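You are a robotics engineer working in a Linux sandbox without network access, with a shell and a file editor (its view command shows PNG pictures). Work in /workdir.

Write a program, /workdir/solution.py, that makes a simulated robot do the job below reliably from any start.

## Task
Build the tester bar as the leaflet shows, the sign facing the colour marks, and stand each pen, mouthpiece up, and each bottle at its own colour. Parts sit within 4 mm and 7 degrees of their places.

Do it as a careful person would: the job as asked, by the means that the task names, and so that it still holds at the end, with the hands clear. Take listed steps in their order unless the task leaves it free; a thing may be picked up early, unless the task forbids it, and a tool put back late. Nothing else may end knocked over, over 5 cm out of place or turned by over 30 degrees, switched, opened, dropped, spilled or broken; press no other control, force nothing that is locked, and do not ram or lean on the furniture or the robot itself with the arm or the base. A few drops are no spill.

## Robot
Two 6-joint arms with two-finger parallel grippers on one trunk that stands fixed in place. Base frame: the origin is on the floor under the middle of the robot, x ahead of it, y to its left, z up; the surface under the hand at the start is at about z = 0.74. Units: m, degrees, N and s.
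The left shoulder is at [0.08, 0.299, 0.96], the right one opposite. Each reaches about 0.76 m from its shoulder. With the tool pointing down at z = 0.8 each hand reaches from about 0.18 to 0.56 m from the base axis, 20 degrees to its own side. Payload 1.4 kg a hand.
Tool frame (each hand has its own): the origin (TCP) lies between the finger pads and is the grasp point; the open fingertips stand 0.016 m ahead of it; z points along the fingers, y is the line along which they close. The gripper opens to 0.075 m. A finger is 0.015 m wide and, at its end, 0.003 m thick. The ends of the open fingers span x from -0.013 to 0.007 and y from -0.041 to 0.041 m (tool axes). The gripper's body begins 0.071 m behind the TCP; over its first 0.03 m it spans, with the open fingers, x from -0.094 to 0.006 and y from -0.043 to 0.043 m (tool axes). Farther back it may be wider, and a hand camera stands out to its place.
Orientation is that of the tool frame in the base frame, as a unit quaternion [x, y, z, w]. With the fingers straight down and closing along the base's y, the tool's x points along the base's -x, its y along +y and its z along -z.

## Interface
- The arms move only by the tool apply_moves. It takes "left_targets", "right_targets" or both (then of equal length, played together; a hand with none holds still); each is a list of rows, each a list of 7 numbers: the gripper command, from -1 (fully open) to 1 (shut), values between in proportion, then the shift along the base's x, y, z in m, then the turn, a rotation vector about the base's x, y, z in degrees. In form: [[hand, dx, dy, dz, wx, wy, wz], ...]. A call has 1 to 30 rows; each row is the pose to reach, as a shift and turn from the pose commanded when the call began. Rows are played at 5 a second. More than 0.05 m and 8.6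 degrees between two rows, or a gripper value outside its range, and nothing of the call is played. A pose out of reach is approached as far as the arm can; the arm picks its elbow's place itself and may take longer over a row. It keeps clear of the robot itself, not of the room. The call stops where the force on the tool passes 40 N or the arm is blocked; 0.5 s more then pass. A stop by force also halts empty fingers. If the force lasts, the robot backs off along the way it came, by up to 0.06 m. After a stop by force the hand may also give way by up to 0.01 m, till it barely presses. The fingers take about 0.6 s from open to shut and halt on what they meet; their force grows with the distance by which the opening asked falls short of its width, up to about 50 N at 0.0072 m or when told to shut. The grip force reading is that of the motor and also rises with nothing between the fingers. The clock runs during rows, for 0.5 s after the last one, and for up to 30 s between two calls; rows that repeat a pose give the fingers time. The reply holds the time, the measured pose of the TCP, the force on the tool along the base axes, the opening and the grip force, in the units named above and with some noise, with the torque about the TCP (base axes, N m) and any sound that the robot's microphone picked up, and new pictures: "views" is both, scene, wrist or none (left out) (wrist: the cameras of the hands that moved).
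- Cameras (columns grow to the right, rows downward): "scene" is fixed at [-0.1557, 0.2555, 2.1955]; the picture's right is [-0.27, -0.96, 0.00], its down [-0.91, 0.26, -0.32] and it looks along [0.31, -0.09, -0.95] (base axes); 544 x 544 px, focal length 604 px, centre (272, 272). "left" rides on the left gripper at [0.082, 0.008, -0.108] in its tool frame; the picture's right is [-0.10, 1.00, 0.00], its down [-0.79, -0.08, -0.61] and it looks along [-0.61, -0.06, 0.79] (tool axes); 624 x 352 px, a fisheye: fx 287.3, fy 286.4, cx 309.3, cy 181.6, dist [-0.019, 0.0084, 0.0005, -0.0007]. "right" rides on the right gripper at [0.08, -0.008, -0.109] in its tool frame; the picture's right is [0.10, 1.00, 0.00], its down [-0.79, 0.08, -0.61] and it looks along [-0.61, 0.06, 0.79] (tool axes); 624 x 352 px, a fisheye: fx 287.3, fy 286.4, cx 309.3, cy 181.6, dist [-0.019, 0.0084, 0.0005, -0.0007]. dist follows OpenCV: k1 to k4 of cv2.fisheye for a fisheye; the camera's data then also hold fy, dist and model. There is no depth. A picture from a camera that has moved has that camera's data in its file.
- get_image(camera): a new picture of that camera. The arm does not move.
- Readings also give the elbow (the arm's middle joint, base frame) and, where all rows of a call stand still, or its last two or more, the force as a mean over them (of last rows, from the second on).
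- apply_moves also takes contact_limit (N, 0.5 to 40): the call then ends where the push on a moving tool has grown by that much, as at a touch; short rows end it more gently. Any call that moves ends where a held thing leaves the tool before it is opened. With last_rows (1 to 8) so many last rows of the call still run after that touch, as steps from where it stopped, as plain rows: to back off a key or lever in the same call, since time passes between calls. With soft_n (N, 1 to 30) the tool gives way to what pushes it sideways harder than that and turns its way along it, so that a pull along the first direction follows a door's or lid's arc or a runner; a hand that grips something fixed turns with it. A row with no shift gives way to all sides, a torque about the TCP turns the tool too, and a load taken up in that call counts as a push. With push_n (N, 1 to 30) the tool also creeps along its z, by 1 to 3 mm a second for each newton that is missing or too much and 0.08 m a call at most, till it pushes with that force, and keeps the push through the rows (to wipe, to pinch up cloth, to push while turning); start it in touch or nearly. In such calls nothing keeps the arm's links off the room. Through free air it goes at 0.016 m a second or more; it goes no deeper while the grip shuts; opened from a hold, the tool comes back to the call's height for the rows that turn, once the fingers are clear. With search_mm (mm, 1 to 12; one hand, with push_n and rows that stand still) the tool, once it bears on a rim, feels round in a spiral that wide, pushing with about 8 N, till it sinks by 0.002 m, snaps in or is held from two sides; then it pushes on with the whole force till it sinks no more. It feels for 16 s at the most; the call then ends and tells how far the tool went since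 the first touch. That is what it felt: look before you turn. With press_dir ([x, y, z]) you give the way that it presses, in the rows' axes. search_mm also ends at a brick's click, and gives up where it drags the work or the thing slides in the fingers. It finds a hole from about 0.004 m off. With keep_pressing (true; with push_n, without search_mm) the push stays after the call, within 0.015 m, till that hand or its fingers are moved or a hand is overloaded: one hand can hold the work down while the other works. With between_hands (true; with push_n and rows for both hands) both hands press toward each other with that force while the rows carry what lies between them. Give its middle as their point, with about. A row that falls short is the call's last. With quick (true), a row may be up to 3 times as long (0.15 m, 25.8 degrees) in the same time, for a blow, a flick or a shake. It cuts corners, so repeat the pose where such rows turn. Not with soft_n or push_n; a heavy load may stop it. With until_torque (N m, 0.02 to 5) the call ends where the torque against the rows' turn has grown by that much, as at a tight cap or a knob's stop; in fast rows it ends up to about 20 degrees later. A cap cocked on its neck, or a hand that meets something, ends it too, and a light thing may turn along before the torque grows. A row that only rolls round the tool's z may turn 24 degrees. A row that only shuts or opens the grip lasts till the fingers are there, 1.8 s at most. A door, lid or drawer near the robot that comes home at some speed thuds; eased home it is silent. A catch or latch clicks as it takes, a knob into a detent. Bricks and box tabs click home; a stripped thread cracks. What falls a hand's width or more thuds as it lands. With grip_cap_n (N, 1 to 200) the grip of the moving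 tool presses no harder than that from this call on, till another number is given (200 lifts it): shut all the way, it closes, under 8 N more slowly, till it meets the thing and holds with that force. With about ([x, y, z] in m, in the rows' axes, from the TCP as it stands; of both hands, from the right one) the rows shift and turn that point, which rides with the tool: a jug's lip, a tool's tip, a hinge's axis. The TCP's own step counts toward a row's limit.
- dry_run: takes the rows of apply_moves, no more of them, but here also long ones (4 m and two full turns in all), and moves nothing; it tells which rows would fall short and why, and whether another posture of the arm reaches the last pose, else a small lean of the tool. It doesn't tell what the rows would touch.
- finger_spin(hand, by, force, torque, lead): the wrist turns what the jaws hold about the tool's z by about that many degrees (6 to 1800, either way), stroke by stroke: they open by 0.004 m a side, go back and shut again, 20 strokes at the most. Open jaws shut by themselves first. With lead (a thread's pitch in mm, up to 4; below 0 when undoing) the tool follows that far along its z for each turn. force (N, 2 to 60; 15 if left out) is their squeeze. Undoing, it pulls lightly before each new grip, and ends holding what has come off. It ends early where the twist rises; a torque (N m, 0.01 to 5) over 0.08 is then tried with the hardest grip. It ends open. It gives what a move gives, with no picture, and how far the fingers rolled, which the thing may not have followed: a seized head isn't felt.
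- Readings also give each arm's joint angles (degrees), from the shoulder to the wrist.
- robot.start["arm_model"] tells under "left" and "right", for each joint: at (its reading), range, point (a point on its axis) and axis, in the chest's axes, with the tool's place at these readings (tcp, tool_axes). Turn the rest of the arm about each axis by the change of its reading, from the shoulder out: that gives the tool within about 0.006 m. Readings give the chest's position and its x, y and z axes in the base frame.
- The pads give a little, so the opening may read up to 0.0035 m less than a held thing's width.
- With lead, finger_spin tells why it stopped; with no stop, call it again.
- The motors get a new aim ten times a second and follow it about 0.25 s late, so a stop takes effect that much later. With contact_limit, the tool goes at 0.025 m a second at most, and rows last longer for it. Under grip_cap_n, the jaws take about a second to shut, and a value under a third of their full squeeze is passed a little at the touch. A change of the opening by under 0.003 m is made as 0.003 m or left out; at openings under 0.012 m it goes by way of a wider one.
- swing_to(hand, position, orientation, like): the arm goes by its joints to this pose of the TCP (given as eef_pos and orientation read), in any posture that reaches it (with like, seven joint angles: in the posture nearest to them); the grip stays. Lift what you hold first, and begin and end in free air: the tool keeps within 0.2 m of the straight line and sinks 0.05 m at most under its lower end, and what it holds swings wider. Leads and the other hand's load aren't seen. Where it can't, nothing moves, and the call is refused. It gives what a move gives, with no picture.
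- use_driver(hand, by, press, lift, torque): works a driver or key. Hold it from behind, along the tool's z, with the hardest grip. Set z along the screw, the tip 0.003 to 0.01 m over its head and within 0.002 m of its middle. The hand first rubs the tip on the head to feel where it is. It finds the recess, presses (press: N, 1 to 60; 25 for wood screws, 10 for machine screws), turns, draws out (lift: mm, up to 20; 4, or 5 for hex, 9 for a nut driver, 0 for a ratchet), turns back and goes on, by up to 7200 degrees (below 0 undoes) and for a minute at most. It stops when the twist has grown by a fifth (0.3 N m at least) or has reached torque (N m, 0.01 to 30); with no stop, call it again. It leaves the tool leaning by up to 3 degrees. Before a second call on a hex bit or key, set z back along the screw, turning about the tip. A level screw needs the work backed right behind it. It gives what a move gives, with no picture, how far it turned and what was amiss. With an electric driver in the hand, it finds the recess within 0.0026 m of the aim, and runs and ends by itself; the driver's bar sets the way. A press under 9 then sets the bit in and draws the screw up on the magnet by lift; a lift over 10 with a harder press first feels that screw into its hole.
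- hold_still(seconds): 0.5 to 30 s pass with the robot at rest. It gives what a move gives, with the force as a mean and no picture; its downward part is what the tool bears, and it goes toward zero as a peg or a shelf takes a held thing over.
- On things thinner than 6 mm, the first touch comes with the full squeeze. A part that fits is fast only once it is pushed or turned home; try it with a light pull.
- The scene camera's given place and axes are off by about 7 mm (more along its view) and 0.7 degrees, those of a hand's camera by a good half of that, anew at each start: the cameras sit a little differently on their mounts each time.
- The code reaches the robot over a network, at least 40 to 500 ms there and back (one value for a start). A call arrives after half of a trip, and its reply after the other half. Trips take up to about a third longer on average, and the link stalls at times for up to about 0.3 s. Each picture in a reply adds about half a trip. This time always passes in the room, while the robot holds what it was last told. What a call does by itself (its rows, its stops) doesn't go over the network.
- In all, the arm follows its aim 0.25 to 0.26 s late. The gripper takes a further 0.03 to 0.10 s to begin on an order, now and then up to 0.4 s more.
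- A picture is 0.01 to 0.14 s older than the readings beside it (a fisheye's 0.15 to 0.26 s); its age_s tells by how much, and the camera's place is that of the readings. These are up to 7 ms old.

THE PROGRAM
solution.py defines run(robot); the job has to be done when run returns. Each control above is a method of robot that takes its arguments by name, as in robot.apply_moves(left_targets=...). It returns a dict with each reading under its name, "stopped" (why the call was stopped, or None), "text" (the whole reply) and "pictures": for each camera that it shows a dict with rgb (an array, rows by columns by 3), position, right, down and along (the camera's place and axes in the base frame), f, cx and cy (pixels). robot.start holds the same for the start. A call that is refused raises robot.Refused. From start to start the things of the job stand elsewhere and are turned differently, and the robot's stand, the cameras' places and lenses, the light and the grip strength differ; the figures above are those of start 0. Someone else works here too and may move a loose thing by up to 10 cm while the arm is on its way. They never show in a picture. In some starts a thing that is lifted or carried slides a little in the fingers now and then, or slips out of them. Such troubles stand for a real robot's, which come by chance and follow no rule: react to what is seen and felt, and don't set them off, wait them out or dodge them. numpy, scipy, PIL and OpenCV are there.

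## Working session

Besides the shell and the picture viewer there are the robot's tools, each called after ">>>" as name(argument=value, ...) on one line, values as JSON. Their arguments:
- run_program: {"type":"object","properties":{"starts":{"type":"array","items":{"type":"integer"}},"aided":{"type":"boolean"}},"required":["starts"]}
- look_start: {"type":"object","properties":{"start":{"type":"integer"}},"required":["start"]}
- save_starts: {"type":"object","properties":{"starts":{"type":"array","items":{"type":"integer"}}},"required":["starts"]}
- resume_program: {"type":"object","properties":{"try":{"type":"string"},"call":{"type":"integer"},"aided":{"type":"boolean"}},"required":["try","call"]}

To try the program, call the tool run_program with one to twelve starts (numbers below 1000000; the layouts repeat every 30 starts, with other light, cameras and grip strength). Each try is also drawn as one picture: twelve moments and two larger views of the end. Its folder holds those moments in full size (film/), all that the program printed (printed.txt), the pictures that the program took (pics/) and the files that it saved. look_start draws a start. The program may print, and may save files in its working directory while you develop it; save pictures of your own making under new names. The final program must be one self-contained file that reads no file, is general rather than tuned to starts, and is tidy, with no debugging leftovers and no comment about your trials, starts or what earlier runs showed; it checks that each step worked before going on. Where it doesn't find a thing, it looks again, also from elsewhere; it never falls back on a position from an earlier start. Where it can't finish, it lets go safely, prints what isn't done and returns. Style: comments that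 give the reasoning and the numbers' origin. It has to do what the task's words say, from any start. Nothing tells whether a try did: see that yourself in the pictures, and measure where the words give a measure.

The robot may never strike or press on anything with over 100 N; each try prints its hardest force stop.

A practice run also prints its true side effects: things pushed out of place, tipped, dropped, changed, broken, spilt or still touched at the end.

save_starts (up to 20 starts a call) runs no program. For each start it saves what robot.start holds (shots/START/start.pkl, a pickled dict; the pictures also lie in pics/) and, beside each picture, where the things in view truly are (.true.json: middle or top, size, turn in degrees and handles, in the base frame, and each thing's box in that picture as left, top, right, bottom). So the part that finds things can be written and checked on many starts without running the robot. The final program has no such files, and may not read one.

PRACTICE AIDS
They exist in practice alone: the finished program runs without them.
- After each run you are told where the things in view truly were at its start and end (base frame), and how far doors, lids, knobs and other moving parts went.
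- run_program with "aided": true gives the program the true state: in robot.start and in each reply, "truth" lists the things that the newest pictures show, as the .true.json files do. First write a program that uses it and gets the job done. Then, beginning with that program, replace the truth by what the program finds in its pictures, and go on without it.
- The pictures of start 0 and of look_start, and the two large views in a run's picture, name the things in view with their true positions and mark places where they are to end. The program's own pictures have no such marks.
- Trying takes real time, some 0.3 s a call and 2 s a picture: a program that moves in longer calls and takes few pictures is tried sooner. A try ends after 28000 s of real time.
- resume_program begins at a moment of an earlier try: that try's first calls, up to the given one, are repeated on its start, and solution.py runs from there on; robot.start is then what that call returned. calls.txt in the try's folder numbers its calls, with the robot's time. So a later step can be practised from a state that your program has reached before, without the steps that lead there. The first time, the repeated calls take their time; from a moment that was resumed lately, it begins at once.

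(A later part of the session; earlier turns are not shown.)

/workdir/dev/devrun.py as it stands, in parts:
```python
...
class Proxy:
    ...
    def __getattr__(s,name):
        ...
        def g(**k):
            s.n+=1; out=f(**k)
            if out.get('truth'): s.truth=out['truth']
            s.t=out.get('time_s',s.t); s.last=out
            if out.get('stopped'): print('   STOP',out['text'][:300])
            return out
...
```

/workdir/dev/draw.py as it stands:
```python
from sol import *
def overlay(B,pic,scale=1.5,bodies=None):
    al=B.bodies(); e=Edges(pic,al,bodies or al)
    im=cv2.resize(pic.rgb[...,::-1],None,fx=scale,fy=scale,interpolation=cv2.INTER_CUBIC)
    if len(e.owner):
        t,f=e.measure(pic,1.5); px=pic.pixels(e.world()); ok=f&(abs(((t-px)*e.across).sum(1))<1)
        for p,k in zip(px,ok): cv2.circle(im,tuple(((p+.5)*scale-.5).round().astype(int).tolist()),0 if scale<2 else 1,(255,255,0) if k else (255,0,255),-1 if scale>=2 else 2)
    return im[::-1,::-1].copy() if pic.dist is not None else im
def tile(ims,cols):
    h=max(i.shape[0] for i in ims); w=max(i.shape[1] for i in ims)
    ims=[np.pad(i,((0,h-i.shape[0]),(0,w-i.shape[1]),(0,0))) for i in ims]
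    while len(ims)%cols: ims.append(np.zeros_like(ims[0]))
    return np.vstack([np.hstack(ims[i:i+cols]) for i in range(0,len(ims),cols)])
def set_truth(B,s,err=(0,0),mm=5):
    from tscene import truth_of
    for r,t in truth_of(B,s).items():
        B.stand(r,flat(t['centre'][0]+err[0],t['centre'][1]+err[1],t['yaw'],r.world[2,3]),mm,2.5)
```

>>> run_program(starts=[2,3,4,5,6,7,8,9,10,11,12,13], aided=true)

```text
start 2: the program ran to its end; ended at 1364 s after 691 calls; force stops 0; side effects: tb pen tobacco is still touched; picture: runs/016_start2/film.png
truly, at the start (base frame, m): tester bar base middle [0.528, 0.186, 0.751], turned -177.0 degrees; side panel middle [0.514, 0.457, 0.79], turned -72.0 degrees; side panel middle [0.532, 0.4, 0.79], turned -72.0 degrees; pen shelf middle [0.383, 0.502, 0.757], turned -87.0 degrees; sign middle [0.66, 0.551, 0.79], turned -96.0 degrees; brown tester pen middle [0.628, -0.098, 0.81], turned 71.0 degrees; tobacco tester bottle middle [0.317, -0.106, 0.771], turned 59.0 degrees; green tester pen middle [0.672, 0.03, 0.81], turned 71.0 degrees; menthol tester bottle middle [0.464, 0.069, 0.771], turned 5.0 degrees; yellow tester pen middle [0.613, -0.14, 0.81], turned 71.0 degrees; vanilla tester bottle middle [0.489, 0.007, 0.771], turned -2.0 degrees; red tester pen middle [0.657, -0.013, 0.81], turned 71.0 degrees; cherry tester bottle middle [0.409, -0.178, 0.771], turned -52.0 degrees; blue tester pen middle [0.643, -0.055, 0.81], turned 71.0 degrees; blueberry tester bottle middle [0.398, -0.021, 0.771], turned -29.0 degrees; panel block middle [0.523, 0.429, 0.749], turned -72.0 degrees
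truly, at the end (base frame, m): tester bar base middle [0.426, 0.198, 0.751], turned -131.0 degrees; side panel middle [0.516, 0.268, 0.791], turned -131.0 degrees; side panel middle [0.369, 0.099, 0.791], turned -131.0 degrees; pen shelf middle [0.434, 0.192, 0.812], turned -131.0 degrees; sign middle [0.459, 0.168, 0.845], turned -131.0 degrees; brown tester pen middle [0.257, 0.368, 1.008], turned 114.0 degrees; tobacco tester bottle middle [0.317, -0.106, 0.771], turned 59.0 degrees; green tester pen middle [0.461, 0.221, 0.82], turned 46.0 degrees; menthol tester bottle middle [0.464, 0.069, 0.771], turned 5.0 degrees; yellow tester pen middle [0.61, -0.137, 0.81], turned 73.0 degrees; vanilla tester bottle middle [0.489, 0.007, 0.771], turned -2.0 degrees; red tester pen middle [0.408, 0.161, 0.819], turned 60.0 degrees; cherry tester bottle middle [0.409, -0.178, 0.771], turned -52.0 degrees; blue tester pen middle [0.382, 0.131, 0.819], turned 61.0 degrees; blueberry tester bottle middle [0.398, -0.021, 0.771], turned -29.0 degrees; shelf rest middle [0.383, 0.502, 0.747], turned -87.0 degrees

start 3: the program ran to its end; ended at 941 s after 542 calls; force stops 0; side effects: tb pen menthol is still touched; tb sign is still touched; picture: runs/016_start3/film.png
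truly, at the start (base frame, m): tester bar base middle [0.442, 0.104, 0.751], turned 111.0 degrees; side panel middle [0.433, 0.38, 0.79], turned -110.0 degrees; side panel middle [0.412, 0.323, 0.79], turned -110.0 degrees; pen shelf middle [0.253, 0.368, 0.757], turned -93.0 degrees; sign middle [0.524, 0.4, 0.79], turned -90.0 degrees; brown tester pen middle [0.546, -0.281, 0.81], turned 92.0 degrees; tobacco tester bottle middle [0.306, -0.235, 0.771], turned 68.0 degrees; green tester pen middle [0.54, -0.146, 0.81], turned 92.0 degrees; menthol tester bottle middle [0.236, -0.016, 0.771], turned -24.0 degrees; yellow tester pen middle [0.548, -0.326, 0.81], turned 92.0 degrees; vanilla tester bottle middle [0.327, -0.107, 0.771], turned -141.0 degrees; red tester pen middle [0.542, -0.191, 0.81], turned 92.0 degrees; cherry tester bottle middle [0.352, -0.287, 0.771], turned -10.0 degrees; blue tester pen middle [0.544, -0.236, 0.81], turned 92.0 degrees; blueberry tester bottle middle [0.306, -0.062, 0.771], turned -17.0 degrees; panel block middle [0.422, 0.352, 0.749], turned -110.0 degrees
truly, at the end (base frame, m): tester bar base middle [0.301, -0.248, 0.765], turned -49.0 degrees; side panel middle [0.237, -0.155, 0.812], turned -49.0 degrees; side panel middle [0.383, -0.325, 0.812], turned -49.0 degrees; pen shelf middle [0.297, -0.251, 0.829], turned 131.0 degrees; sign middle [0.317, -0.232, 0.869], turned -49.0 degrees; brown tester pen middle [0.244, -0.192, 0.835], turned 144.0 degrees; tobacco tester bottle middle [0.344, -0.213, 0.751], turned 111.0 degrees; green tester pen middle [0.269, -0.221, 0.835], turned 142.0 degrees; menthol tester bottle middle [0.241, -0.248, 0.788], turned -69.0 degrees; yellow tester pen middle [0.297, -0.254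, 0.84], turned 121.0 degrees; vanilla tester bottle middle [0.266, -0.275, 0.788], turned -146.0 degrees; red tester pen middle [0.322, -0.283, 0.835], turned 145.0 degrees; cherry tester bottle middle [0.29, -0.307, 0.788], turned -10.0 degrees; blue tester pen middle [0.347, -0.313, 0.835], turned 142.0 degrees; blueberry tester bottle middle [0.319, -0.336, 0.788], turned -83.0 degrees; shelf rest middle [0.253, 0.368, 0.747], turned -93.0 degrees

start 4: the program ran to its end; ended at 1109 s after 565 calls; force stops 0; side effects: none; picture: runs/016_start4/film.png
truly, at the start (base frame, m): tester bar base middle [0.41, 0.092, 0.751], turned 113.0 degrees; side panel middle [0.429, 0.4, 0.79], turned -117.0 degrees; side panel middle [0.401, 0.346, 0.79], turned -117.0 degrees; pen shelf middle [0.3, 0.393, 0.757], turned -95.0 degrees; sign middle [0.547, 0.33, 0.79], turned -94.0 degrees; brown tester pen middle [0.58, -0.252, 0.81], turned 104.0 degrees; tobacco tester bottle middle [0.273, -0.241, 0.771], turned -22.0 degrees; green tester pen middle [0.546, -0.121, 0.81], turned 104.0 degrees; menthol tester bottle middle [0.246, -0.186, 0.771], turned -48.0 degrees; yellow tester pen middle [0.591, -0.295, 0.81], turned 104.0 degrees; vanilla tester bottle middle [0.376, -0.109, 0.771], turned 151.0 degrees; red tester pen middle [0.557, -0.165, 0.81], turned 104.0 degrees; cherry tester bottle middle [0.223, -0.107, 0.771], turned 56.0 degrees; blue tester pen middle [0.569, -0.208, 0.81], turned 104.0 degrees; blueberry tester bottle middle [0.309, -0.187, 0.771], turned 57.0 degrees; pen block middle [0.569, -0.208, 0.754], turned -76.0 degrees
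truly, at the end (base frame, m): tester bar base middle [0.38, 0.113, 0.751], turned -34.0 degrees; side panel middle [0.3, 0.195, 0.791], turned -34.0 degrees; side panel middle [0.486, 0.069, 0.791], turned -34.0 degrees; pen shelf middle [0.387, 0.122, 0.812], turned 146.0 degrees; sign middle [0.405, 0.15, 0.845], turned -34.0 degrees; brown tester pen middle [0.32, 0.166, 0.819], turned 157.0 degrees; tobacco tester bottle middle [0.296, 0.132, 0.782], turned -26.0 degrees; green tester pen middle [0.353, 0.144, 0.82], turned 157.0 degrees; menthol tester bottle middle [0.329, 0.109, 0.782], turned -88.0 degrees; yellow tester pen middle [0.386, 0.121, 0.819], turned 157.0 degrees; vanilla tester bottle middle [0.362, 0.086, 0.782], turned -166.0 degrees; red tester pen middle [0.42, 0.099, 0.819], turned 157.0 degrees; cherry tester bottle middle [0.396, 0.064, 0.782], turned 16.0 degrees; blue tester pen middle [0.452, 0.077, 0.82], turned 161.0 degrees; blueberry tester bottle middle [0.429, 0.042, 0.782], turned 41.0 degrees; shelf rest middle [0.3, 0.393, 0.747], turned -95.0 degrees

start 5: the program ran to its end; ended at 1123 s after 537 calls; force stops 1, the hardest at 40 N; side effects: tb pen blueberry is still touched; picture: runs/016_start5/film.png
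truly, at the start (base frame, m): tester bar base middle [0.523, 0.223, 0.751], turned -21.0 degrees; side panel middle [0.465, 0.536, 0.79], turned -104.0 degrees; side panel middle [0.45, 0.478, 0.79], turned -104.0 degrees; pen shelf middle [0.297, 0.5, 0.757], turned -92.0 degrees; sign middle [0.619, 0.513, 0.79], turned -95.0 degrees; brown tester pen middle [0.64, -0.063, 0.81], turned 111.0 degrees; tobacco tester bottle middle [0.439, -0.208, 0.771], turned 150.0 degrees; green tester pen middle [0.592, 0.063, 0.81], turned 111.0 degrees; menthol tester bottle middle [0.322, -0.026, 0.771], turned 64.0 degrees; yellow tester pen middle [0.656, -0.105, 0.81], turned 111.0 degrees; vanilla tester bottle middle [0.522, 0.05, 0.771], turned -106.0 degrees; red tester pen middle [0.608, 0.021, 0.81], turned 111.0 degrees; cherry tester bottle middle [0.427, -0.03, 0.771], turned -31.0 degrees; blue tester pen middle [0.624, -0.021, 0.81], turned 111.0 degrees; blueberry tester bottle middle [0.378, -0.135, 0.771], turned 119.0 degrees; shelf rest middle [0.297, 0.5, 0.747], turned -92.0 degrees
truly, at the end (base frame, m): tester bar base middle [0.393, 0.259, 0.751], turned -103.0 degrees; side panel middle [0.442, 0.364, 0.793], turned -103.0 degrees; side panel middle [0.397, 0.144, 0.797], turned -103.0 degrees; pen shelf middle [0.411, 0.257, 0.82], turned -101.0 degrees; sign middle [0.442, 0.25, 0.847], turned -103.0 degrees; brown tester pen middle [0.638, -0.062, 0.81], turned 112.0 degrees; tobacco tester bottle middle [0.439, -0.208, 0.771], turned 150.0 degrees; green tester pen middle [0.42, 0.297, 0.82], turned 113.0 degrees; menthol tester bottle middle [0.322, -0.026, 0.771], turned 64.0 degrees; yellow tester pen middle [0.654, -0.104, 0.81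], turned 112.0 degrees; vanilla tester bottle middle [0.522, 0.05, 0.771], turned -106.0 degrees; red tester pen middle [0.405, 0.218, 0.82], turned 126.0 degrees; cherry tester bottle middle [0.427, -0.03, 0.771], turned -31.0 degrees; blue tester pen middle [0.27, 0.362, 0.996], turned 147.0 degrees; blueberry tester bottle middle [0.378, -0.135, 0.771], turned 119.0 degrees; shelf rest middle [0.297, 0.5, 0.747], turned -92.0 degrees

start 6: the program ran to its end; ended at 1022 s after 464 calls; force stops 0; side effects: none; picture: runs/016_start6/film.png
truly, at the start (base frame, m): tester bar base middle [0.354, 0.251, 0.751], turned -18.0 degrees; side panel middle [0.359, 0.531, 0.79], turned -68.0 degrees; side panel middle [0.381, 0.476, 0.79], turned -68.0 degrees; pen shelf middle [0.225, 0.512, 0.757], turned -91.0 degrees; sign middle [0.517, 0.524, 0.79], turned -91.0 degrees; brown tester pen middle [0.489, -0.086, 0.81], turned 80.0 degrees; tobacco tester bottle middle [0.362, -0.178, 0.771], turned -153.0 degrees; green tester pen middle [0.513, 0.047, 0.81], turned 80.0 degrees; menthol tester bottle middle [0.317, -0.063, 0.771], turned -124.0 degrees; yellow tester pen middle [0.481, -0.131, 0.81], turned 80.0 degrees; vanilla tester bottle middle [0.413, -0.001, 0.771], turned -19.0 degrees; red tester pen middle [0.505, 0.002, 0.81], turned 80.0 degrees; cherry tester bottle middle [0.232, -0.114, 0.771], turned -113.0 degrees; blue tester pen middle [0.497, -0.042, 0.81], turned 80.0 degrees; blueberry tester bottle middle [0.286, -0.113, 0.771], turned -77.0 degrees; panel block middle [0.37, 0.504, 0.749], turned -68.0 degrees
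truly, at the end (base frame, m): tester bar base middle [0.353, 0.276, 0.751], turned -85.0 degrees; side panel middle [0.369, 0.388, 0.794], turned -85.0 degrees; side panel middle [0.388, 0.165, 0.794], turned -85.0 degrees; pen shelf middle [0.373, 0.276, 0.824], turned 96.0 degrees; sign middle [0.407, 0.279, 0.846], turned -85.0 degrees; brown tester pen middle [0.365, 0.355, 0.82], turned 131.0 degrees; green tester pen middle [0.368, 0.315, 0.82], turned 106.0 degrees; menthol tester bottle middle [0.317, -0.063, 0.771], turned -124.0 degrees; yellow tester pen middle [0.373, 0.276, 0.825], turned 130.0 degrees; vanilla tester bottle middle [0.413, -0.001, 0.771], turned -19.0 degrees; red tester pen middle [0.377, 0.237, 0.82], turned 152.0 degrees; cherry tester bottle middle [0.325, 0.234, 0.782], turned -12.0 degrees; blue tester pen middle [0.381, 0.197, 0.82], turned 128.0 degrees; blueberry tester bottle middle [0.327, 0.194, 0.782], turned 47.0 degrees; pen block middle [0.495, -0.041, 0.754], turned -101.0 degrees; panel block middle [0.368, 0.503, 0.749], turned -68.0 degrees

start 7: the program ran to its end; ended at 364 s after 189 calls; force stops 0; side effects: tb shelf is still touched; picture: runs/016_start7/film.png
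truly, at the start (base frame, m): tester bar base middle [0.363, 0.176, 0.751], turned -93.0 degrees; side panel middle [0.418, 0.546, 0.79], turned -78.0 degrees; side panel middle [0.43, 0.487, 0.79], turned -78.0 degrees; pen shelf middle [0.244, 0.46, 0.757], turned -85.0 degrees; sign middle [0.529, 0.448, 0.79], turned -98.0 degrees; brown tester pen middle [0.483, -0.193, 0.81], turned 86.0 degrees; tobacco tester bottle middle [0.363, -0.254, 0.771], turned 123.0 degrees; green tester pen middle [0.491, -0.059, 0.81], turned 86.0 degrees; menthol tester bottle middle [0.229, 0.087, 0.771], turned 46.0 degrees; yellow tester pen middle [0.48, -0.238, 0.81], turned 86.0 degrees; vanilla tester bottle middle [0.466, 0.099, 0.771], turned 15.0 degrees; red tester pen middle [0.488, -0.104, 0.81], turned 86.0 degrees; cherry tester bottle middle [0.251, -0.051, 0.771], turned -180.0 degrees; blue tester pen middle [0.486, -0.149, 0.81], turned 86.0 degrees; blueberry tester bottle middle [0.286, 0.013, 0.771], turned 155.0 degrees; shelf rest middle [0.244, 0.46, 0.747], turned -85.0 degrees
truly, at the end (base frame, m): tester bar base middle [0.326, 0.396, 0.763], turned 21.0 degrees; side panel middle [0.267, 0.281, 0.756], turned -72.0 degrees; side panel middle [0.431, 0.377, 0.769], turned -75.0 degrees; pen shelf middle [0.278, 0.364, 0.993], turned -164.0 degrees; sign middle [0.529, 0.448, 0.79], turned -98.0 degrees; brown tester pen middle [0.483, -0.193, 0.81], turned 86.0 degrees; tobacco tester bottle middle [0.363, -0.254, 0.771], turned 123.0 degrees; green tester pen middle [0.491, -0.059, 0.81], turned 86.0 degrees; menthol tester bottle middle [0.229, 0.087, 0.771], turned 46.0 degrees; yellow tester pen middle [0.48, -0.238, 0.81], turned 86.0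 degrees; vanilla tester bottle middle [0.355, -0.153, 0.771], turned -6.0 degrees; red tester pen middle [0.488, -0.104, 0.81], turned 86.0 degrees; cherry tester bottle middle [0.251, -0.051, 0.771], turned -180.0 degrees; blue tester pen middle [0.486, -0.149, 0.81], turned 86.0 degrees; blueberry tester bottle middle [0.286, 0.013, 0.771], turned 155.0 degrees; shelf rest middle [0.241, 0.46, 0.747], turned -85.0 degrees

start 8: the program ran to its end; ended at 516 s after 221 calls; force stops 0; side effects: none; picture: runs/016_start8/film.png
truly, at the start (base frame, m): tester bar base middle [0.464, 0.089, 0.751], turned -13.0 degrees; side panel middle [0.415, 0.401, 0.79], turned -108.0 degrees; side panel middle [0.396, 0.344, 0.79], turned -108.0 degrees; pen shelf middle [0.246, 0.401, 0.757], turned -92.0 degrees; sign middle [0.568, 0.4, 0.79], turned -67.0 degrees; brown tester pen middle [0.553, -0.207, 0.81], turned 72.0 degrees; tobacco tester bottle middle [0.539, -0.308, 0.771], turned -173.0 degrees; green tester pen middle [0.594, -0.078, 0.81], turned 72.0 degrees; menthol tester bottle middle [0.218, -0.06, 0.771], turned -10.0 degrees; yellow tester pen middle [0.539, -0.249, 0.81], turned 72.0 degrees; vanilla tester bottle middle [0.445, -0.066, 0.771], turned -28.0 degrees; red tester pen middle [0.581, -0.121, 0.81], turned 72.0 degrees; cherry tester bottle middle [0.227, -0.219, 0.771], turned -154.0 degrees; blue tester pen middle [0.567, -0.164, 0.81], turned 72.0 degrees; blueberry tester bottle middle [0.399, -0.051, 0.771], turned 133.0 degrees; shelf rest middle [0.246, 0.401, 0.747], turned -92.0 degrees
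truly, at the end (base frame, m): tester bar base middle [0.407, 0.139, 0.751], turned -35.0 degrees; side panel middle [0.528, 0.437, 0.79], turned -103.0 degrees; side panel middle [0.513, 0.37, 0.79], turned -103.0 degrees; pen shelf middle [0.244, 0.396, 0.757], turned -91.0 degrees; sign middle [0.601, 0.393, 0.79], turned -87.0 degrees; brown tester pen middle [0.553, -0.207, 0.81], turned 72.0 degrees; tobacco tester bottle middle [0.539, -0.308, 0.771], turned -173.0 degrees; green tester pen middle [0.594, -0.078, 0.81], turned 72.0 degrees; menthol tester bottle middle [0.218, -0.06, 0.771], turned -10.0 degrees; yellow tester pen middle [0.539, -0.249, 0.81], turned 72.0 degrees; vanilla tester bottle middle [0.445, -0.066, 0.771], turned -28.0 degrees; red tester pen middle [0.581, -0.121, 0.81], turned 72.0 degrees; cherry tester bottle middle [0.227, -0.219, 0.771], turned -154.0 degrees; blue tester pen middle [0.567, -0.164, 0.81], turned 72.0 degrees; blueberry tester bottle middle [0.399, -0.051, 0.771], turned 133.0 degrees; panel block middle [0.521, 0.403, 0.749], turned -103.0 degrees

start 9: the program ran to its end; ended at 937 s after 510 calls; force stops 0; side effects: none; picture: runs/016_start9/film.png
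truly, at the start (base frame, m): tester bar base middle [0.505, 0.099, 0.751], turned 68.0 degrees; side panel middle [0.404, 0.418, 0.79], turned -66.0 degrees; side panel middle [0.428, 0.363, 0.79], turned -66.0 degrees; pen shelf middle [0.298, 0.389, 0.757], turned -81.0 degrees; sign middle [0.577, 0.43, 0.79], turned -100.0 degrees; brown tester pen middle [0.52, -0.254, 0.81], turned 67.0 degrees; tobacco tester bottle middle [0.269, -0.266, 0.771], turned 115.0 degrees; green tester pen middle [0.572, -0.129, 0.81], turned 67.0 degrees; menthol tester bottle middle [0.299, -0.135, 0.771], turned 77.0 degrees; yellow tester pen middle [0.503, -0.296, 0.81], turned 67.0 degrees; vanilla tester bottle middle [0.363, -0.089, 0.771], turned -166.0 degrees; red tester pen middle [0.555, -0.171, 0.81], turned 67.0 degrees; cherry tester bottle middle [0.348, -0.134, 0.771], turned 137.0 degrees; blue tester pen middle [0.538, -0.213, 0.81], turned 67.0 degrees; blueberry tester bottle middle [0.407, -0.137, 0.771], turned 13.0 degrees; shelf rest middle [0.298, 0.389, 0.747], turned -81.0 degrees
truly, at the end (base frame, m): tester bar base middle [0.296, 0.117, 0.751], turned -39.0 degrees; side panel middle [0.271, 0.248, 0.793], turned -34.0 degrees; side panel middle [0.455, 0.126, 0.782], turned -33.0 degrees; pen shelf middle [0.392, 0.226, 0.786], turned 152.0 degrees; sign middle [0.388, 0.232, 0.756], turned -33.0 degrees; brown tester pen middle [0.309, 0.247, 0.789], turned 148.0 degrees; tobacco tester bottle middle [0.269, -0.266, 0.771], turned 115.0 degrees; green tester pen middle [0.341, 0.225, 0.784], turned 141.0 degrees; menthol tester bottle middle [0.299, -0.135, 0.771], turned 77.0 degrees; yellow tester pen middle [0.38, 0.207, 0.777],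 turned 154.0 degrees; vanilla tester bottle middle [0.357, -0.095, 0.771], turned -165.0 degrees; red tester pen middle [0.412, 0.189, 0.774], turned 145.0 degrees; cherry tester bottle middle [0.405, 0.144, 0.759], turned -179.0 degrees; blue tester pen middle [0.445, 0.165, 0.77], turned 141.0 degrees; blueberry tester bottle middle [0.35, 0.048, 0.784], turned 2.0 degrees; shelf rest middle [0.298, 0.388, 0.747], turned -81.0 degrees

start 10: the program ran to its end; ended at 1355 s after 630 calls; force stops 0; side effects: none; picture: runs/016_start10/film.png
truly, at the start (base frame, m): tester bar base middle [0.394, 0.227, 0.751], turned 15.0 degrees; side panel middle [0.388, 0.561, 0.79], turned -68.0 degrees; side panel middle [0.41, 0.505, 0.79], turned -68.0 degrees; pen shelf middle [0.282, 0.52, 0.757], turned -91.0 degrees; sign middle [0.531, 0.544, 0.79], turned -90.0 degrees; brown tester pen middle [0.538, -0.114, 0.81], turned 96.0 degrees; tobacco tester bottle middle [0.394, -0.122, 0.771], turned 50.0 degrees; green tester pen middle [0.523, 0.021, 0.81], turned 96.0 degrees; menthol tester bottle middle [0.352, 0.0, 0.771], turned 28.0 degrees; yellow tester pen middle [0.543, -0.158, 0.81], turned 96.0 degrees; vanilla tester bottle middle [0.479, 0.08, 0.771], turned 118.0 degrees; red tester pen middle [0.528, -0.024, 0.81], turned 96.0 degrees; cherry tester bottle middle [0.29, -0.028, 0.771], turned -166.0 degrees; blue tester pen middle [0.533, -0.069, 0.81], turned 96.0 degrees; blueberry tester bottle middle [0.437, -0.02, 0.771], turned 108.0 degrees; shelf rest middle [0.282, 0.52, 0.747], turned -91.0 degrees
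truly, at the end (base frame, m): tester bar base middle [0.406, 0.243, 0.751], turned -97.0 degrees; side panel middle [0.442, 0.352, 0.791], turned -97.0 degrees; side panel middle [0.414, 0.129, 0.791], turned -97.0 degrees; pen shelf middle [0.416, 0.242, 0.812], turned -97.0 degrees; sign middle [0.449, 0.237, 0.845], turned -97.0 degrees; brown tester pen middle [0.427, 0.322, 0.819], turned 132.0 degrees; tobacco tester bottle middle [0.384, 0.327, 0.782], turned 91.0 degrees; green tester pen middle [0.421, 0.282, 0.82], turned 118.0 degrees; menthol tester bottle middle [0.379, 0.287, 0.782], turned 69.0 degrees; yellow tester pen middle [0.416, 0.242, 0.82], turned 139.0 degrees; vanilla tester bottle middle [0.374, 0.248, 0.782], turned 64.0 degrees; red tester pen middle [0.411, 0.202, 0.819], turned 136.0 degrees; cherry tester bottle middle [0.369, 0.208, 0.782], turned -115.0 degrees; blue tester pen middle [0.406, 0.163, 0.82], turned 132.0 degrees; blueberry tester bottle middle [0.363, 0.168, 0.782], turned 137.0 degrees; shelf rest middle [0.282, 0.52, 0.747], turned -91.0 degrees

start 11: the program ran to its end; ended at 1164 s after 552 calls; force stops 0; side effects: none; picture: runs/016_start11/film.png
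truly, at the start (base frame, m): tester bar base middle [0.463, 0.141, 0.751], turned 12.0 degrees; side panel middle [0.388, 0.438, 0.79], turned -76.0 degrees; side panel middle [0.402, 0.38, 0.79], turned -76.0 degrees; pen shelf middle [0.232, 0.336, 0.757], turned -87.0 degrees; sign middle [0.494, 0.399, 0.79], turned -82.0 degrees; brown tester pen middle [0.503, -0.192, 0.81], turned 88.0 degrees; tobacco tester bottle middle [0.45, -0.263, 0.771], turned -178.0 degrees; green tester pen middle [0.507, -0.057, 0.81], turned 88.0 degrees; menthol tester bottle middle [0.306, -0.074, 0.771], turned -177.0 degrees; yellow tester pen middle [0.501, -0.237, 0.81], turned 88.0 degrees; vanilla tester bottle middle [0.427, 0.005, 0.771], turned -78.0 degrees; red tester pen middle [0.505, -0.102, 0.81], turned 88.0 degrees; cherry tester bottle middle [0.221, -0.189, 0.771], turned 20.0 degrees; blue tester pen middle [0.504, -0.147, 0.81], turned 88.0 degrees; blueberry tester bottle middle [0.381, -0.184, 0.771], turned 174.0 degrees; shelf rest middle [0.232, 0.336, 0.747], turned -87.0 degrees
truly, at the end (base frame, m): tester bar base middle [0.392, 0.117, 0.751], turned -32.0 degrees; side panel middle [0.309, 0.196, 0.791], turned -32.0 degrees; side panel middle [0.499, 0.076, 0.791], turned -32.0 degrees; pen shelf middle [0.398, 0.126, 0.812], turned -32.0 degrees; sign middle [0.416, 0.154, 0.845], turned -32.0 degrees; brown tester pen middle [0.329, 0.168, 0.819], turned 159.0 degrees; tobacco tester bottle middle [0.307, 0.133, 0.782], turned -132.0 degrees; green tester pen middle [0.363, 0.147, 0.819], turned 159.0 degrees; menthol tester bottle middle [0.341, 0.111, 0.782], turned 178.0 degrees; yellow tester pen middle [0.398, 0.125, 0.82],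 turned 134.0 degrees; vanilla tester bottle middle [0.375, 0.09, 0.782], turned 138.0 degrees; red tester pen middle [0.431, 0.104, 0.819], turned 159.0 degrees; cherry tester bottle middle [0.409, 0.069, 0.782], turned -17.0 degrees; blue tester pen middle [0.465, 0.083, 0.82], turned 159.0 degrees; blueberry tester bottle middle [0.442, 0.047, 0.782], turned -152.0 degrees; panel block middle [0.394, 0.406, 0.749], turned -76.0 degrees

start 12: the program ran to its end; ended at 748 s after 396 calls; force stops 0; side effects: none; picture: runs/016_start12/film.png
truly, at the start (base frame, m): tester bar base middle [0.524, 0.019, 0.751], turned -4.0 degrees; side panel middle [0.509, 0.373, 0.79], turned -108.0 degrees; side panel middle [0.49, 0.316, 0.79], turned -108.0 degrees; pen shelf middle [0.39, 0.383, 0.757], turned -87.0 degrees; sign middle [0.64, 0.234, 0.79], turned -91.0 degrees; brown tester pen middle [0.637, -0.284, 0.81], turned 100.0 degrees; tobacco tester bottle middle [0.522, -0.314, 0.771], turned 14.0 degrees; green tester pen middle [0.614, -0.151, 0.81], turned 100.0 degrees; menthol tester bottle middle [0.445, -0.114, 0.771], turned 122.0 degrees; yellow tester pen middle [0.645, -0.328, 0.81], turned 100.0 degrees; vanilla tester bottle middle [0.396, -0.089, 0.771], turned -102.0 degrees; red tester pen middle [0.622, -0.195, 0.81], turned 100.0 degrees; cherry tester bottle middle [0.44, -0.352, 0.771], turned -53.0 degrees; blue tester pen middle [0.629, -0.239, 0.81], turned 100.0 degrees; blueberry tester bottle middle [0.44, -0.174, 0.771], turned -55.0 degrees; shelf rest middle [0.39, 0.383, 0.747], turned -87.0 degrees
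truly, at the end (base frame, m): tester bar base middle [0.375, -0.021, 0.751], turned -45.0 degrees; side panel middle [0.315, 0.078, 0.796], turned -45.0 degrees; side panel middle [0.473, -0.081, 0.796], turned -45.0 degrees; pen shelf middle [0.388, -0.006, 0.819], turned 135.0 degrees; sign middle [0.416, 0.021, 0.845], turned -45.0 degrees; brown tester pen middle [0.333, 0.051, 0.819], turned 147.0 degrees; tobacco tester bottle middle [0.522, -0.314, 0.771], turned 14.0 degrees; green tester pen middle [0.361, 0.023, 0.819], turned 146.0 degrees; menthol tester bottle middle [0.526, -0.251, 0.751], turned 162.0 degrees; yellow tester pen middle [0.389, -0.006, 0.819], turned 146.0 degrees; vanilla tester bottle middle [0.377, -0.172, 0.751], turned 172.0 degrees; red tester pen middle [0.418, -0.034, 0.819], turned 146.0 degrees; cherry tester bottle middle [0.379, -0.072, 0.782], turned -1.0 degrees; blue tester pen middle [0.446, -0.062, 0.819], turned 146.0 degrees; blueberry tester bottle middle [0.408, -0.101, 0.782], turned -23.0 degrees; shelf rest middle [0.39, 0.383, 0.747], turned -87.0 degrees

start 13: the program ran to its end; ended at 861 s after 470 calls; force stops 0; side effects: none; picture: runs/016_start13/film.png
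truly, at the start (base frame, m): tester bar base middle [0.501, 0.227, 0.751], turned -23.0 degrees; side panel middle [0.475, 0.479, 0.79], turned -106.0 degrees; side panel middle [0.459, 0.421, 0.79], turned -106.0 degrees; pen shelf middle [0.339, 0.543, 0.757], turned -108.0 degrees; sign middle [0.613, 0.519, 0.79], turned -89.0 degrees; brown tester pen middle [0.551, -0.052, 0.81], turned 110.0 degrees; tobacco tester bottle middle [0.504, -0.265, 0.771], turned -82.0 degrees; green tester pen middle [0.504, 0.075, 0.81], turned 110.0 degrees; menthol tester bottle middle [0.332, -0.053, 0.771], turned 85.0 degrees; yellow tester pen middle [0.567, -0.094, 0.81], turned 110.0 degrees; vanilla tester bottle middle [0.388, 0.021, 0.771], turned 14.0 degrees; red tester pen middle [0.519, 0.033, 0.81], turned 110.0 degrees; cherry tester bottle middle [0.327, -0.146, 0.771], turned 88.0 degrees; blue tester pen middle [0.535, -0.009, 0.81], turned 110.0 degrees; blueberry tester bottle middle [0.397, -0.075, 0.771], turned 76.0 degrees; panel block middle [0.467, 0.45, 0.749], turned -106.0 degrees
truly, at the end (base frame, m): tester bar base middle [0.35, 0.18, 0.751], turned -39.0 degrees; side panel middle [0.277, 0.268, 0.791], turned -39.0 degrees; side panel middle [0.451, 0.127, 0.791], turned -39.0 degrees; pen shelf middle [0.356, 0.188, 0.812], turned 141.0 degrees; sign middle [0.378, 0.214, 0.845], turned -39.0 degrees; brown tester pen middle [0.294, 0.239, 0.819], turned -160.0 degrees; tobacco tester bottle middle [0.504, -0.265, 0.771], turned -82.0 degrees; green tester pen middle [0.326, 0.213, 0.819], turned -163.0 degrees; menthol tester bottle middle [0.332, -0.053, 0.771], turned 85.0 degrees; yellow tester pen middle [0.357, 0.188, 0.819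], turned 148.0 degrees; vanilla tester bottle middle [0.33, 0.155, 0.782], turned 28.0 degrees; red tester pen middle [0.389, 0.162, 0.825], turned -158.0 degrees; cherry tester bottle middle [0.361, 0.13, 0.782], turned 92.0 degrees; blue tester pen middle [0.418, 0.138, 0.819], turned 153.0 degrees; blueberry tester bottle middle [0.392, 0.105, 0.782], turned 67.0 degrees; pen block middle [0.534, -0.01, 0.754], turned -70.0 degrees
```

```bash
cd /workdir; awk 'NR%40<14' /tmp/mon.txt | head -30; for s in 2 3 4 5 6 7 8 9 10 11 12 13; do echo "--- $s"; grep -v "^ \[pic\|^observe\|^approach\|^width\|^  gate\|^  push\|^placed\|^plan\|^base width\|^unseen\|^\[(" runs/016_start$s/out.txt | grep -v "^leaflet" | awk '/^== CK/{ck=$3" "$5" "$6; next} {print ck": "$0}' | cut -c1-130 | grep -v "File \|^.*:    " | head -16; done
```

```text
18:15:01
Mem:            3984         341        3604          13         262        3643
18:17:01
Mem:            3984        1170        2736          13         302        2814
 3236  0.0 timeout 28000 python3 -u -m robot_link
 3240  0.0 timeout 28000 python3 -u -m robot_link
Mem:            3984        2050        1810          13         348        1934
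 3236  0.0 timeout 28000 python3 -u -m robot_link
 3240  0.0 timeout 28000 python3 -u -m robot_link
 3280  0.0 timeout 28000 python3 -u -m robot_link
 3272  0.0 timeout 28000 python3 -u -m robot_link
--- 2
15 side panel: slide 9 [0.408 0.226] -118 0
15 side panel: the base has moved
22 side panel: slide 9 [0.42 0.19] -126 0
128 sign cpu: a pose is out of reach
135 sign cpu: left_eef_pos: [0.6588, 0.5565, 0.8122]
135 sign cpu: left_orientation: [0.662, 0.678, 0.321, 0.003]
135 sign cpu: left_wrist_force: [1.8, 0.2, 0.2]
135 sign cpu: left_wrist_torque: [-0.05, 0.06, -0.01]
135 sign cpu: left_grip_width: 0.0167
135 sign cpu: left_gripper_force: 0.3
135 sign cpu: left_joint angles: [-15.2, 69.6, 0.0, 49.1, 27.7, 107.6, -109.3]
135 sign cpu: left_elbow: [
135 sign cpu: the left arm stopped: stopped in row 6 (left hand): the held thing left the tool; the commanded pose is now the meas
347 brown pen: the brown pen does not go in
516 brown pen: the brown pen does not go in
670 brown pen: slide 14 [0.436 0.193] -37 0
--- 3
11 side panel: slide 20 [0.394 0.137] -32 0
530 brown bottle: the bottle is not where it was
542 brown bottle: Traceback (most recent call last):
542 brown bottle: KeyboardInterrupt
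542 cpu 207: wall 1714
--- 4
15 side panel: slide 20 [0.381 0.128] -29 0
534 brown bottle: DONE 14
565 cpu 210: wall 1816
--- 5
13 side panel: slide 12 [0.423 0.256] -103 0
103 sign cpu: left_eef_pos: [0.4651, 0.2273, 0.8773]
103 sign cpu: left_orientation: [0.766, 0.594, 0.177, -0.17]
103 sign cpu: left_wrist_force: [1.0, -0.1, 1.2]
103 sign cpu: left_wrist_torque: [-0.19, 0.01, 0.02]
103 sign cpu: left_grip_width: 0.0034
103 sign cpu: left_gripper_force: 60.1
103 sign cpu: left_joint angles: [26.2, 42.8, 0.0, 79.0, 67.6, 116.9, -75.9]
103 sign cpu: left_elbow: [0
103 sign cpu: the left arm stopped: stopped in row 3 (left hand): the force on the tool passed its limit at 40 N (the readings are
149 sign cpu: the sign does not sit in its place
279 green pen: the green pen does not sit in its place
381 red pen: the red pen or the base has moved
476 blue pen: the blue pen or the base has moved
514 blue pen: slide 10 [0.392 0.171] -41 0
514 blue pen: no hand can get a hold of the base
--- 6
13 side panel: slide 12 [0.405 0.237] -101 0
13 side panel: the base has moved
20 side panel: slide 10 [0.409 0.275] -88 0
37 side panel: the side panel has slid in the fingers
406 red bottle: the red bottle does not sit in its place
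438 red bottle: the base has moved
444 red bottle: slide 5 [0.409 0.279] -84 0
444 red bottle: no hand can get a hold of the base
446 red bottle: slide 5 [0.409 0.279] -84 0
446 red bottle: no hand can get a hold of the base
448 red bottle: slide 5 [0.409 0.279] -84 0
448 red bottle: no hand can get a hold of the base
450 red bottle: slide 5 [0.409 0.279] -84 0
450 red bottle: no hand can get a hold of the base
452 red bottle: slide 5 [0.409 0.279] -84 0
452 red bottle: no hand can get a hold of the base
--- 7
9 side panel: slide 8 [0.36  0.147] -40 1
96 shelf cpu: the shelf or the base has moved
135 shelf cpu: a pose is out of reach
150 shelf cpu: a pose is out of reach
157 shelf cpu: the base has moved
165 shelf cpu: there is no place for the base from which all parts can be reached
168 shelf cpu: there is no place for the base from which all parts can be reached
171 shelf cpu: there is no place for the base from which all parts can be reached
174 shelf cpu: there is no place for the base from which all parts can be reached
177 shelf cpu: there is no place for the base from which all parts can be reached
180 shelf cpu: there is no place for the base from which all parts can be reached
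183 shelf cpu: there is no place for the base from which all parts can be reached
186 shelf cpu: there is no place for the base from which all parts can be reached
186 shelf cpu: DONE 2
189 cpu 93: wall 682
--- 8
15 side panel: slide 5 [0.4  0.15] -36 0
27 side panel: the fingers missed the side panel
80 side panel: a pose is out of reach
108 side panel: a pose is out of reach
113 side panel: the panel block has moved
123 side panel: the panel block has moved
138 side panel: the fingers missed the side panel
158 side panel: the fingers missed the side panel
179 side panel: the panel block has moved
193 side panel: the fingers missed the side panel
213 side panel: the panel block has moved
219 side panel: the side panel is out of reach
219 side panel: DONE 0
221 cpu 65: wall 682
--- 9
13 side panel: slide 16 [0.376 0.105] -45 0
474 yellow bottle: slide 3 [0.382 0.078] -39 0
474 yellow bottle: the base has moved
488 yellow bottle: slide 10 [0.394 0.123] -105 0
488 yellow bottle: no hand can get a hold of the base
490 yellow bottle: slide 10 [0.394 0.123] -105 0
490 yellow bottle: no hand can get a hold of the base
492 yellow bottle: slide 10 [0.394 0.123] -105 0
492 yellow bottle: no hand can get a hold of the base
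494 yellow bottle: slide 10 [0.394 0.123] -105 0
494 yellow bottle: no hand can get a hold of the base
496 yellow bottle: slide 10 [0.394 0.123] -105 0
496 yellow bottle: no hand can get a hold of the base
498 yellow bottle: slide 10 [0.394 0.123] -105 0
498 yellow bottle: no hand can get a hold of the base
500 yellow bottle: slide 10 [0.394 0.123] -105 0
--- 10
11 side panel: slide 16 [0.4   0.265] -97 0
109 sign cpu: the sign or the base has moved
163 sign cpu: the sign does not sit in its place
602 brown bottle: DONE 14
630 cpu 238: wall 2117
--- 11
13 side panel: slide 7 [0.39 0.11] -34 1
343 yellow pen: the yellow pen does not sit in its place
525 brown bottle: DONE 14
552 cpu 310: wall 2024
--- 12
9 side panel: slide 9 [0.406 0.109] -42 0
384 yellow bottle: the bottle is not where it was
396 yellow bottle: Traceback (most recent call last):
396 yellow bottle: KeyboardInterrupt
396 cpu 157: wall 1385
--- 13
9 side panel: slide 10 [0.372 0.209] -39 0
394 yellow bottle: the yellow bottle does not sit in its place
448 yellow bottle: slide 4 [0.382 0.224] -32 0
448 yellow bottle: no hand can get a hold of the base
450 yellow bottle: slide 4 [0.382 0.224] -32 0
450 yellow bottle: no hand can get a hold of the base
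452 yellow bottle: slide 4 [0.382 0.224] -32 0
452 yellow bottle: no hand can get a hold of the base
454 yellow bottle: slide 4 [0.382 0.224] -32 0
454 yellow bottle: no hand can get a hold of the base
456 yellow bottle: slide 4 [0.382 0.224] -32 0
456 yellow bottle: no hand can get a hold of the base
458 yellow bottle: slide 4 [0.382 0.224] -32 0
458 yellow bottle: no hand can get a hold of the base
460 yellow bottle: slide 4 [0.382 0.224] -32 0
460 yellow bottle: no hand can get a hold of the base
```

```bash
cd /workdir && sed -i "s/print('   STOP',out\['text'\]\[:300\])/print('   STOP',s.n)/" dev/devrun.py; cat > lg.py <<'E'
import sys,re
run,a,b=sys.argv[1],int(sys.argv[2]),int(sys.argv[3])
if '_' not in run: run=run.replace('.','_start')
n=0; out=''
for l in open(f'/workdir/runs/{run}/out.txt'):
    m=re.match(r' \[pic (\d+) (\w)',l) or re.match(r'== CK (\d+) ()',l)
    if m: n=int(m[1])
    if not a<=n<=b or re.match(r'(left|right)_|time_s',l): continue
    if m and m[2]: out+=f'#{m[1]}{m[2]} '; continue
    l=re.sub(r'(\d\.\d{3})\d+',r'\1',l); l=re.sub(r'array|[(),\']|observe \w+ |True ','',l); l=re.sub(r' +',' ',l).replace('[ ','[').replace(' ]',']').replace('. ',' ').replace('.]',']')
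    out+=l[:230].rstrip()+'\n'
print(out)
E
python3 lg.py 016.3 505 545; python3 lg.py 016.12 350 400
```

```text
#506r placed 0.552 [-0.5 0.3 -0.3] [0.3 -0.8] 0.1 T [0 0 1] 0
#507l placed nan [-0.5 0.3 -0.3] [0.3 -0.8] 0.1 T [0 0 1] 0
== CK 507 next green bottle cpu 192
plan green bottle 2.375 right 1 7 0
#509r approach 0.8 0.000 0.033
#511r approach 0.87 0.001 0.058
width 0.020
#517r 0.77 0.87 [0.1 -0.5 34.2] [0.3 -4.1] 0.5 T [0 -1 34] 0
#518l 0.0 0.85 [0.1 -0.5 34.2] [0.3 -4.1] 0.5 T [0 -1 34] 0
#520r 0.79 0.86 [0.1 0.2 13.1] [0.1 0.4] -0.3 T [0 2 14] 4
#521l 0.0 0.87 [0.1 0.1 13.1] [0.1 0.5] -0.4 T [0 2 14] 4
 gate 10 [[0.3 0.6 -3.0]]
 gate 10 [[0.3 0.6 -3.0]]
 gate 10 [[0.3 0.6 -3.0]]
 push [[0.3 0.5 0.6]]
#525r 0.73 0.84 [-0.1 0.5 0.8] [0 0.6] -0.1 T [0 3 2] 4
#526l 0.0 0.83 [0.2 0.4 0.8] [0 0.6] -0.1 T [0 3 2] 4
 gate 11 [[0.4 0.2 -10.2]]
#529r placed 0.666 [-0 -0.1 -0.5] [-0.1 -0.2] -0.1 T [0 0 1] 0
#530l placed nan [-0 -0.1 -0.5] [-0.1 -0.2] -0.1 T [0 0 1] 0
== CK 530 next brown bottle cpu 202
plan brown bottle 2.656 right 1 5 0
#532r approach False 0.38 0.0 3.415e-06
#534r #536r #538r #540r the bottle is not where it was
== CK 542 next brown bottle cpu 207
Traceback most recent call last:
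 File "/workdir/dev/devrun.py" line 65 in whole
 J.work; printDONElenJ.done
 ~~~~~~^^
 File "/workdir/dev/sol.py" line 1890 in work
 self.stepparts
 ~~~~~~~~~^^^^^^^
 File "/workdir/dev/devrun.py" line 31 in step
 if parts[0].lost and s.stop_lost: raise KeyboardInterrupt
 ^^^^^^^^^^^^^^^^^^^^^^^
KeyboardInterrupt
== CK 542 end cpu 207
wall 1714

#354r 0.71 0.86 [-0.1 0.7 0.3] [-0.1 0.4] 0.6 T [0 1 2] 2
#355l 0.0 0.84 [-0.1 0.8 0.4] [-0.1 0.4] 0.5 T [0 1 2] 2
 gate 11 [[0.5 0.7 -10.6]]
#358r placed 0.662 [-0 -0.1 0] [-0.1 -0.8] 0.2 T [0 0 1] 0
#359l placed 0.926 [-0.1 0.6 -0.6] [-0.2 -0.3] 0.3 T [0 0 1] 0
== CK 359 next red bottle cpu 137
plan red bottle 2.177 right 1 29 0
#361r approach 0.73 0.004 0.014
#363r approach 0.78 0.004 0.019
width 0.020
#370r 0.73 0.84 [2.1 -5.7 34.8] [-0.3 -3.7] -0.1 T [2 -5 34] 1
#371l 0.7 0.8 [1.9 -4.6 34.2] [-0.3 -2.5] -0.2 T [2 -5 34] 1
#373r 0.75 0.82 [0.1 -0.4 14.4] [-0.1 0.4] 0.1 T [0 1 16] 3
#374l 0.9 0.8 [0 -0.3 14.6] [-0.1 0.3] 0.1 T [0 1 16] 3
 gate 10 [[-0.5 -0.1 -1.9]]
 gate 10 [[-0.0 -1.0 -4.4]]
 gate 10 [[-0.0 -1.0 -4.4]]
 push [[0.3 -0.4 0.5]]
#379r 0.66 0.8 [-0.1 0.3 0.5] [0 0.4] 0.3 T [0 2 2] 3
#380l 0.0 0.8 [-0 0.1 0.5] [0 0.4] 0.3 T [0 2 2] 3
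 gate 11 [[0.1 0.1 -10.5]]
#383r placed 0.615 [-0.6 -0.3 -0.6] [0.4 -0.2] -0.1 T [-1 1 3] 1
#384l placed nan [-0.6 -0.3 -0.6] [0.4 -0.2] -0.1 T [-1 1 2] 0
== CK 384 next yellow bottle cpu 150
plan yellow bottle 2.166 right 1 3 0
#386r approach False 0.22 0.0 1.707e-06
#388r #390r #392r #394r the bottle is not where it was
== CK 396 next yellow bottle cpu 157
Traceback most recent call last:
 File "/workdir/dev/devrun.py" line 65 in whole
 J.work; printDONElenJ.done
 ~~~~~~^^
 File "/workdir/dev/sol.py" line 1890 in work
 self.stepparts
 ~~~~~~~~~^^^^^^^
 File "/workdir/dev/devrun.py" line 31 in step
 if parts[0].lost and s.stop_lost: raise KeyboardInterrupt
 ^^^^^^^^^^^^^^^^^^^^^^^
KeyboardInterrupt
== CK 396 end cpu 157
wall 1385
```

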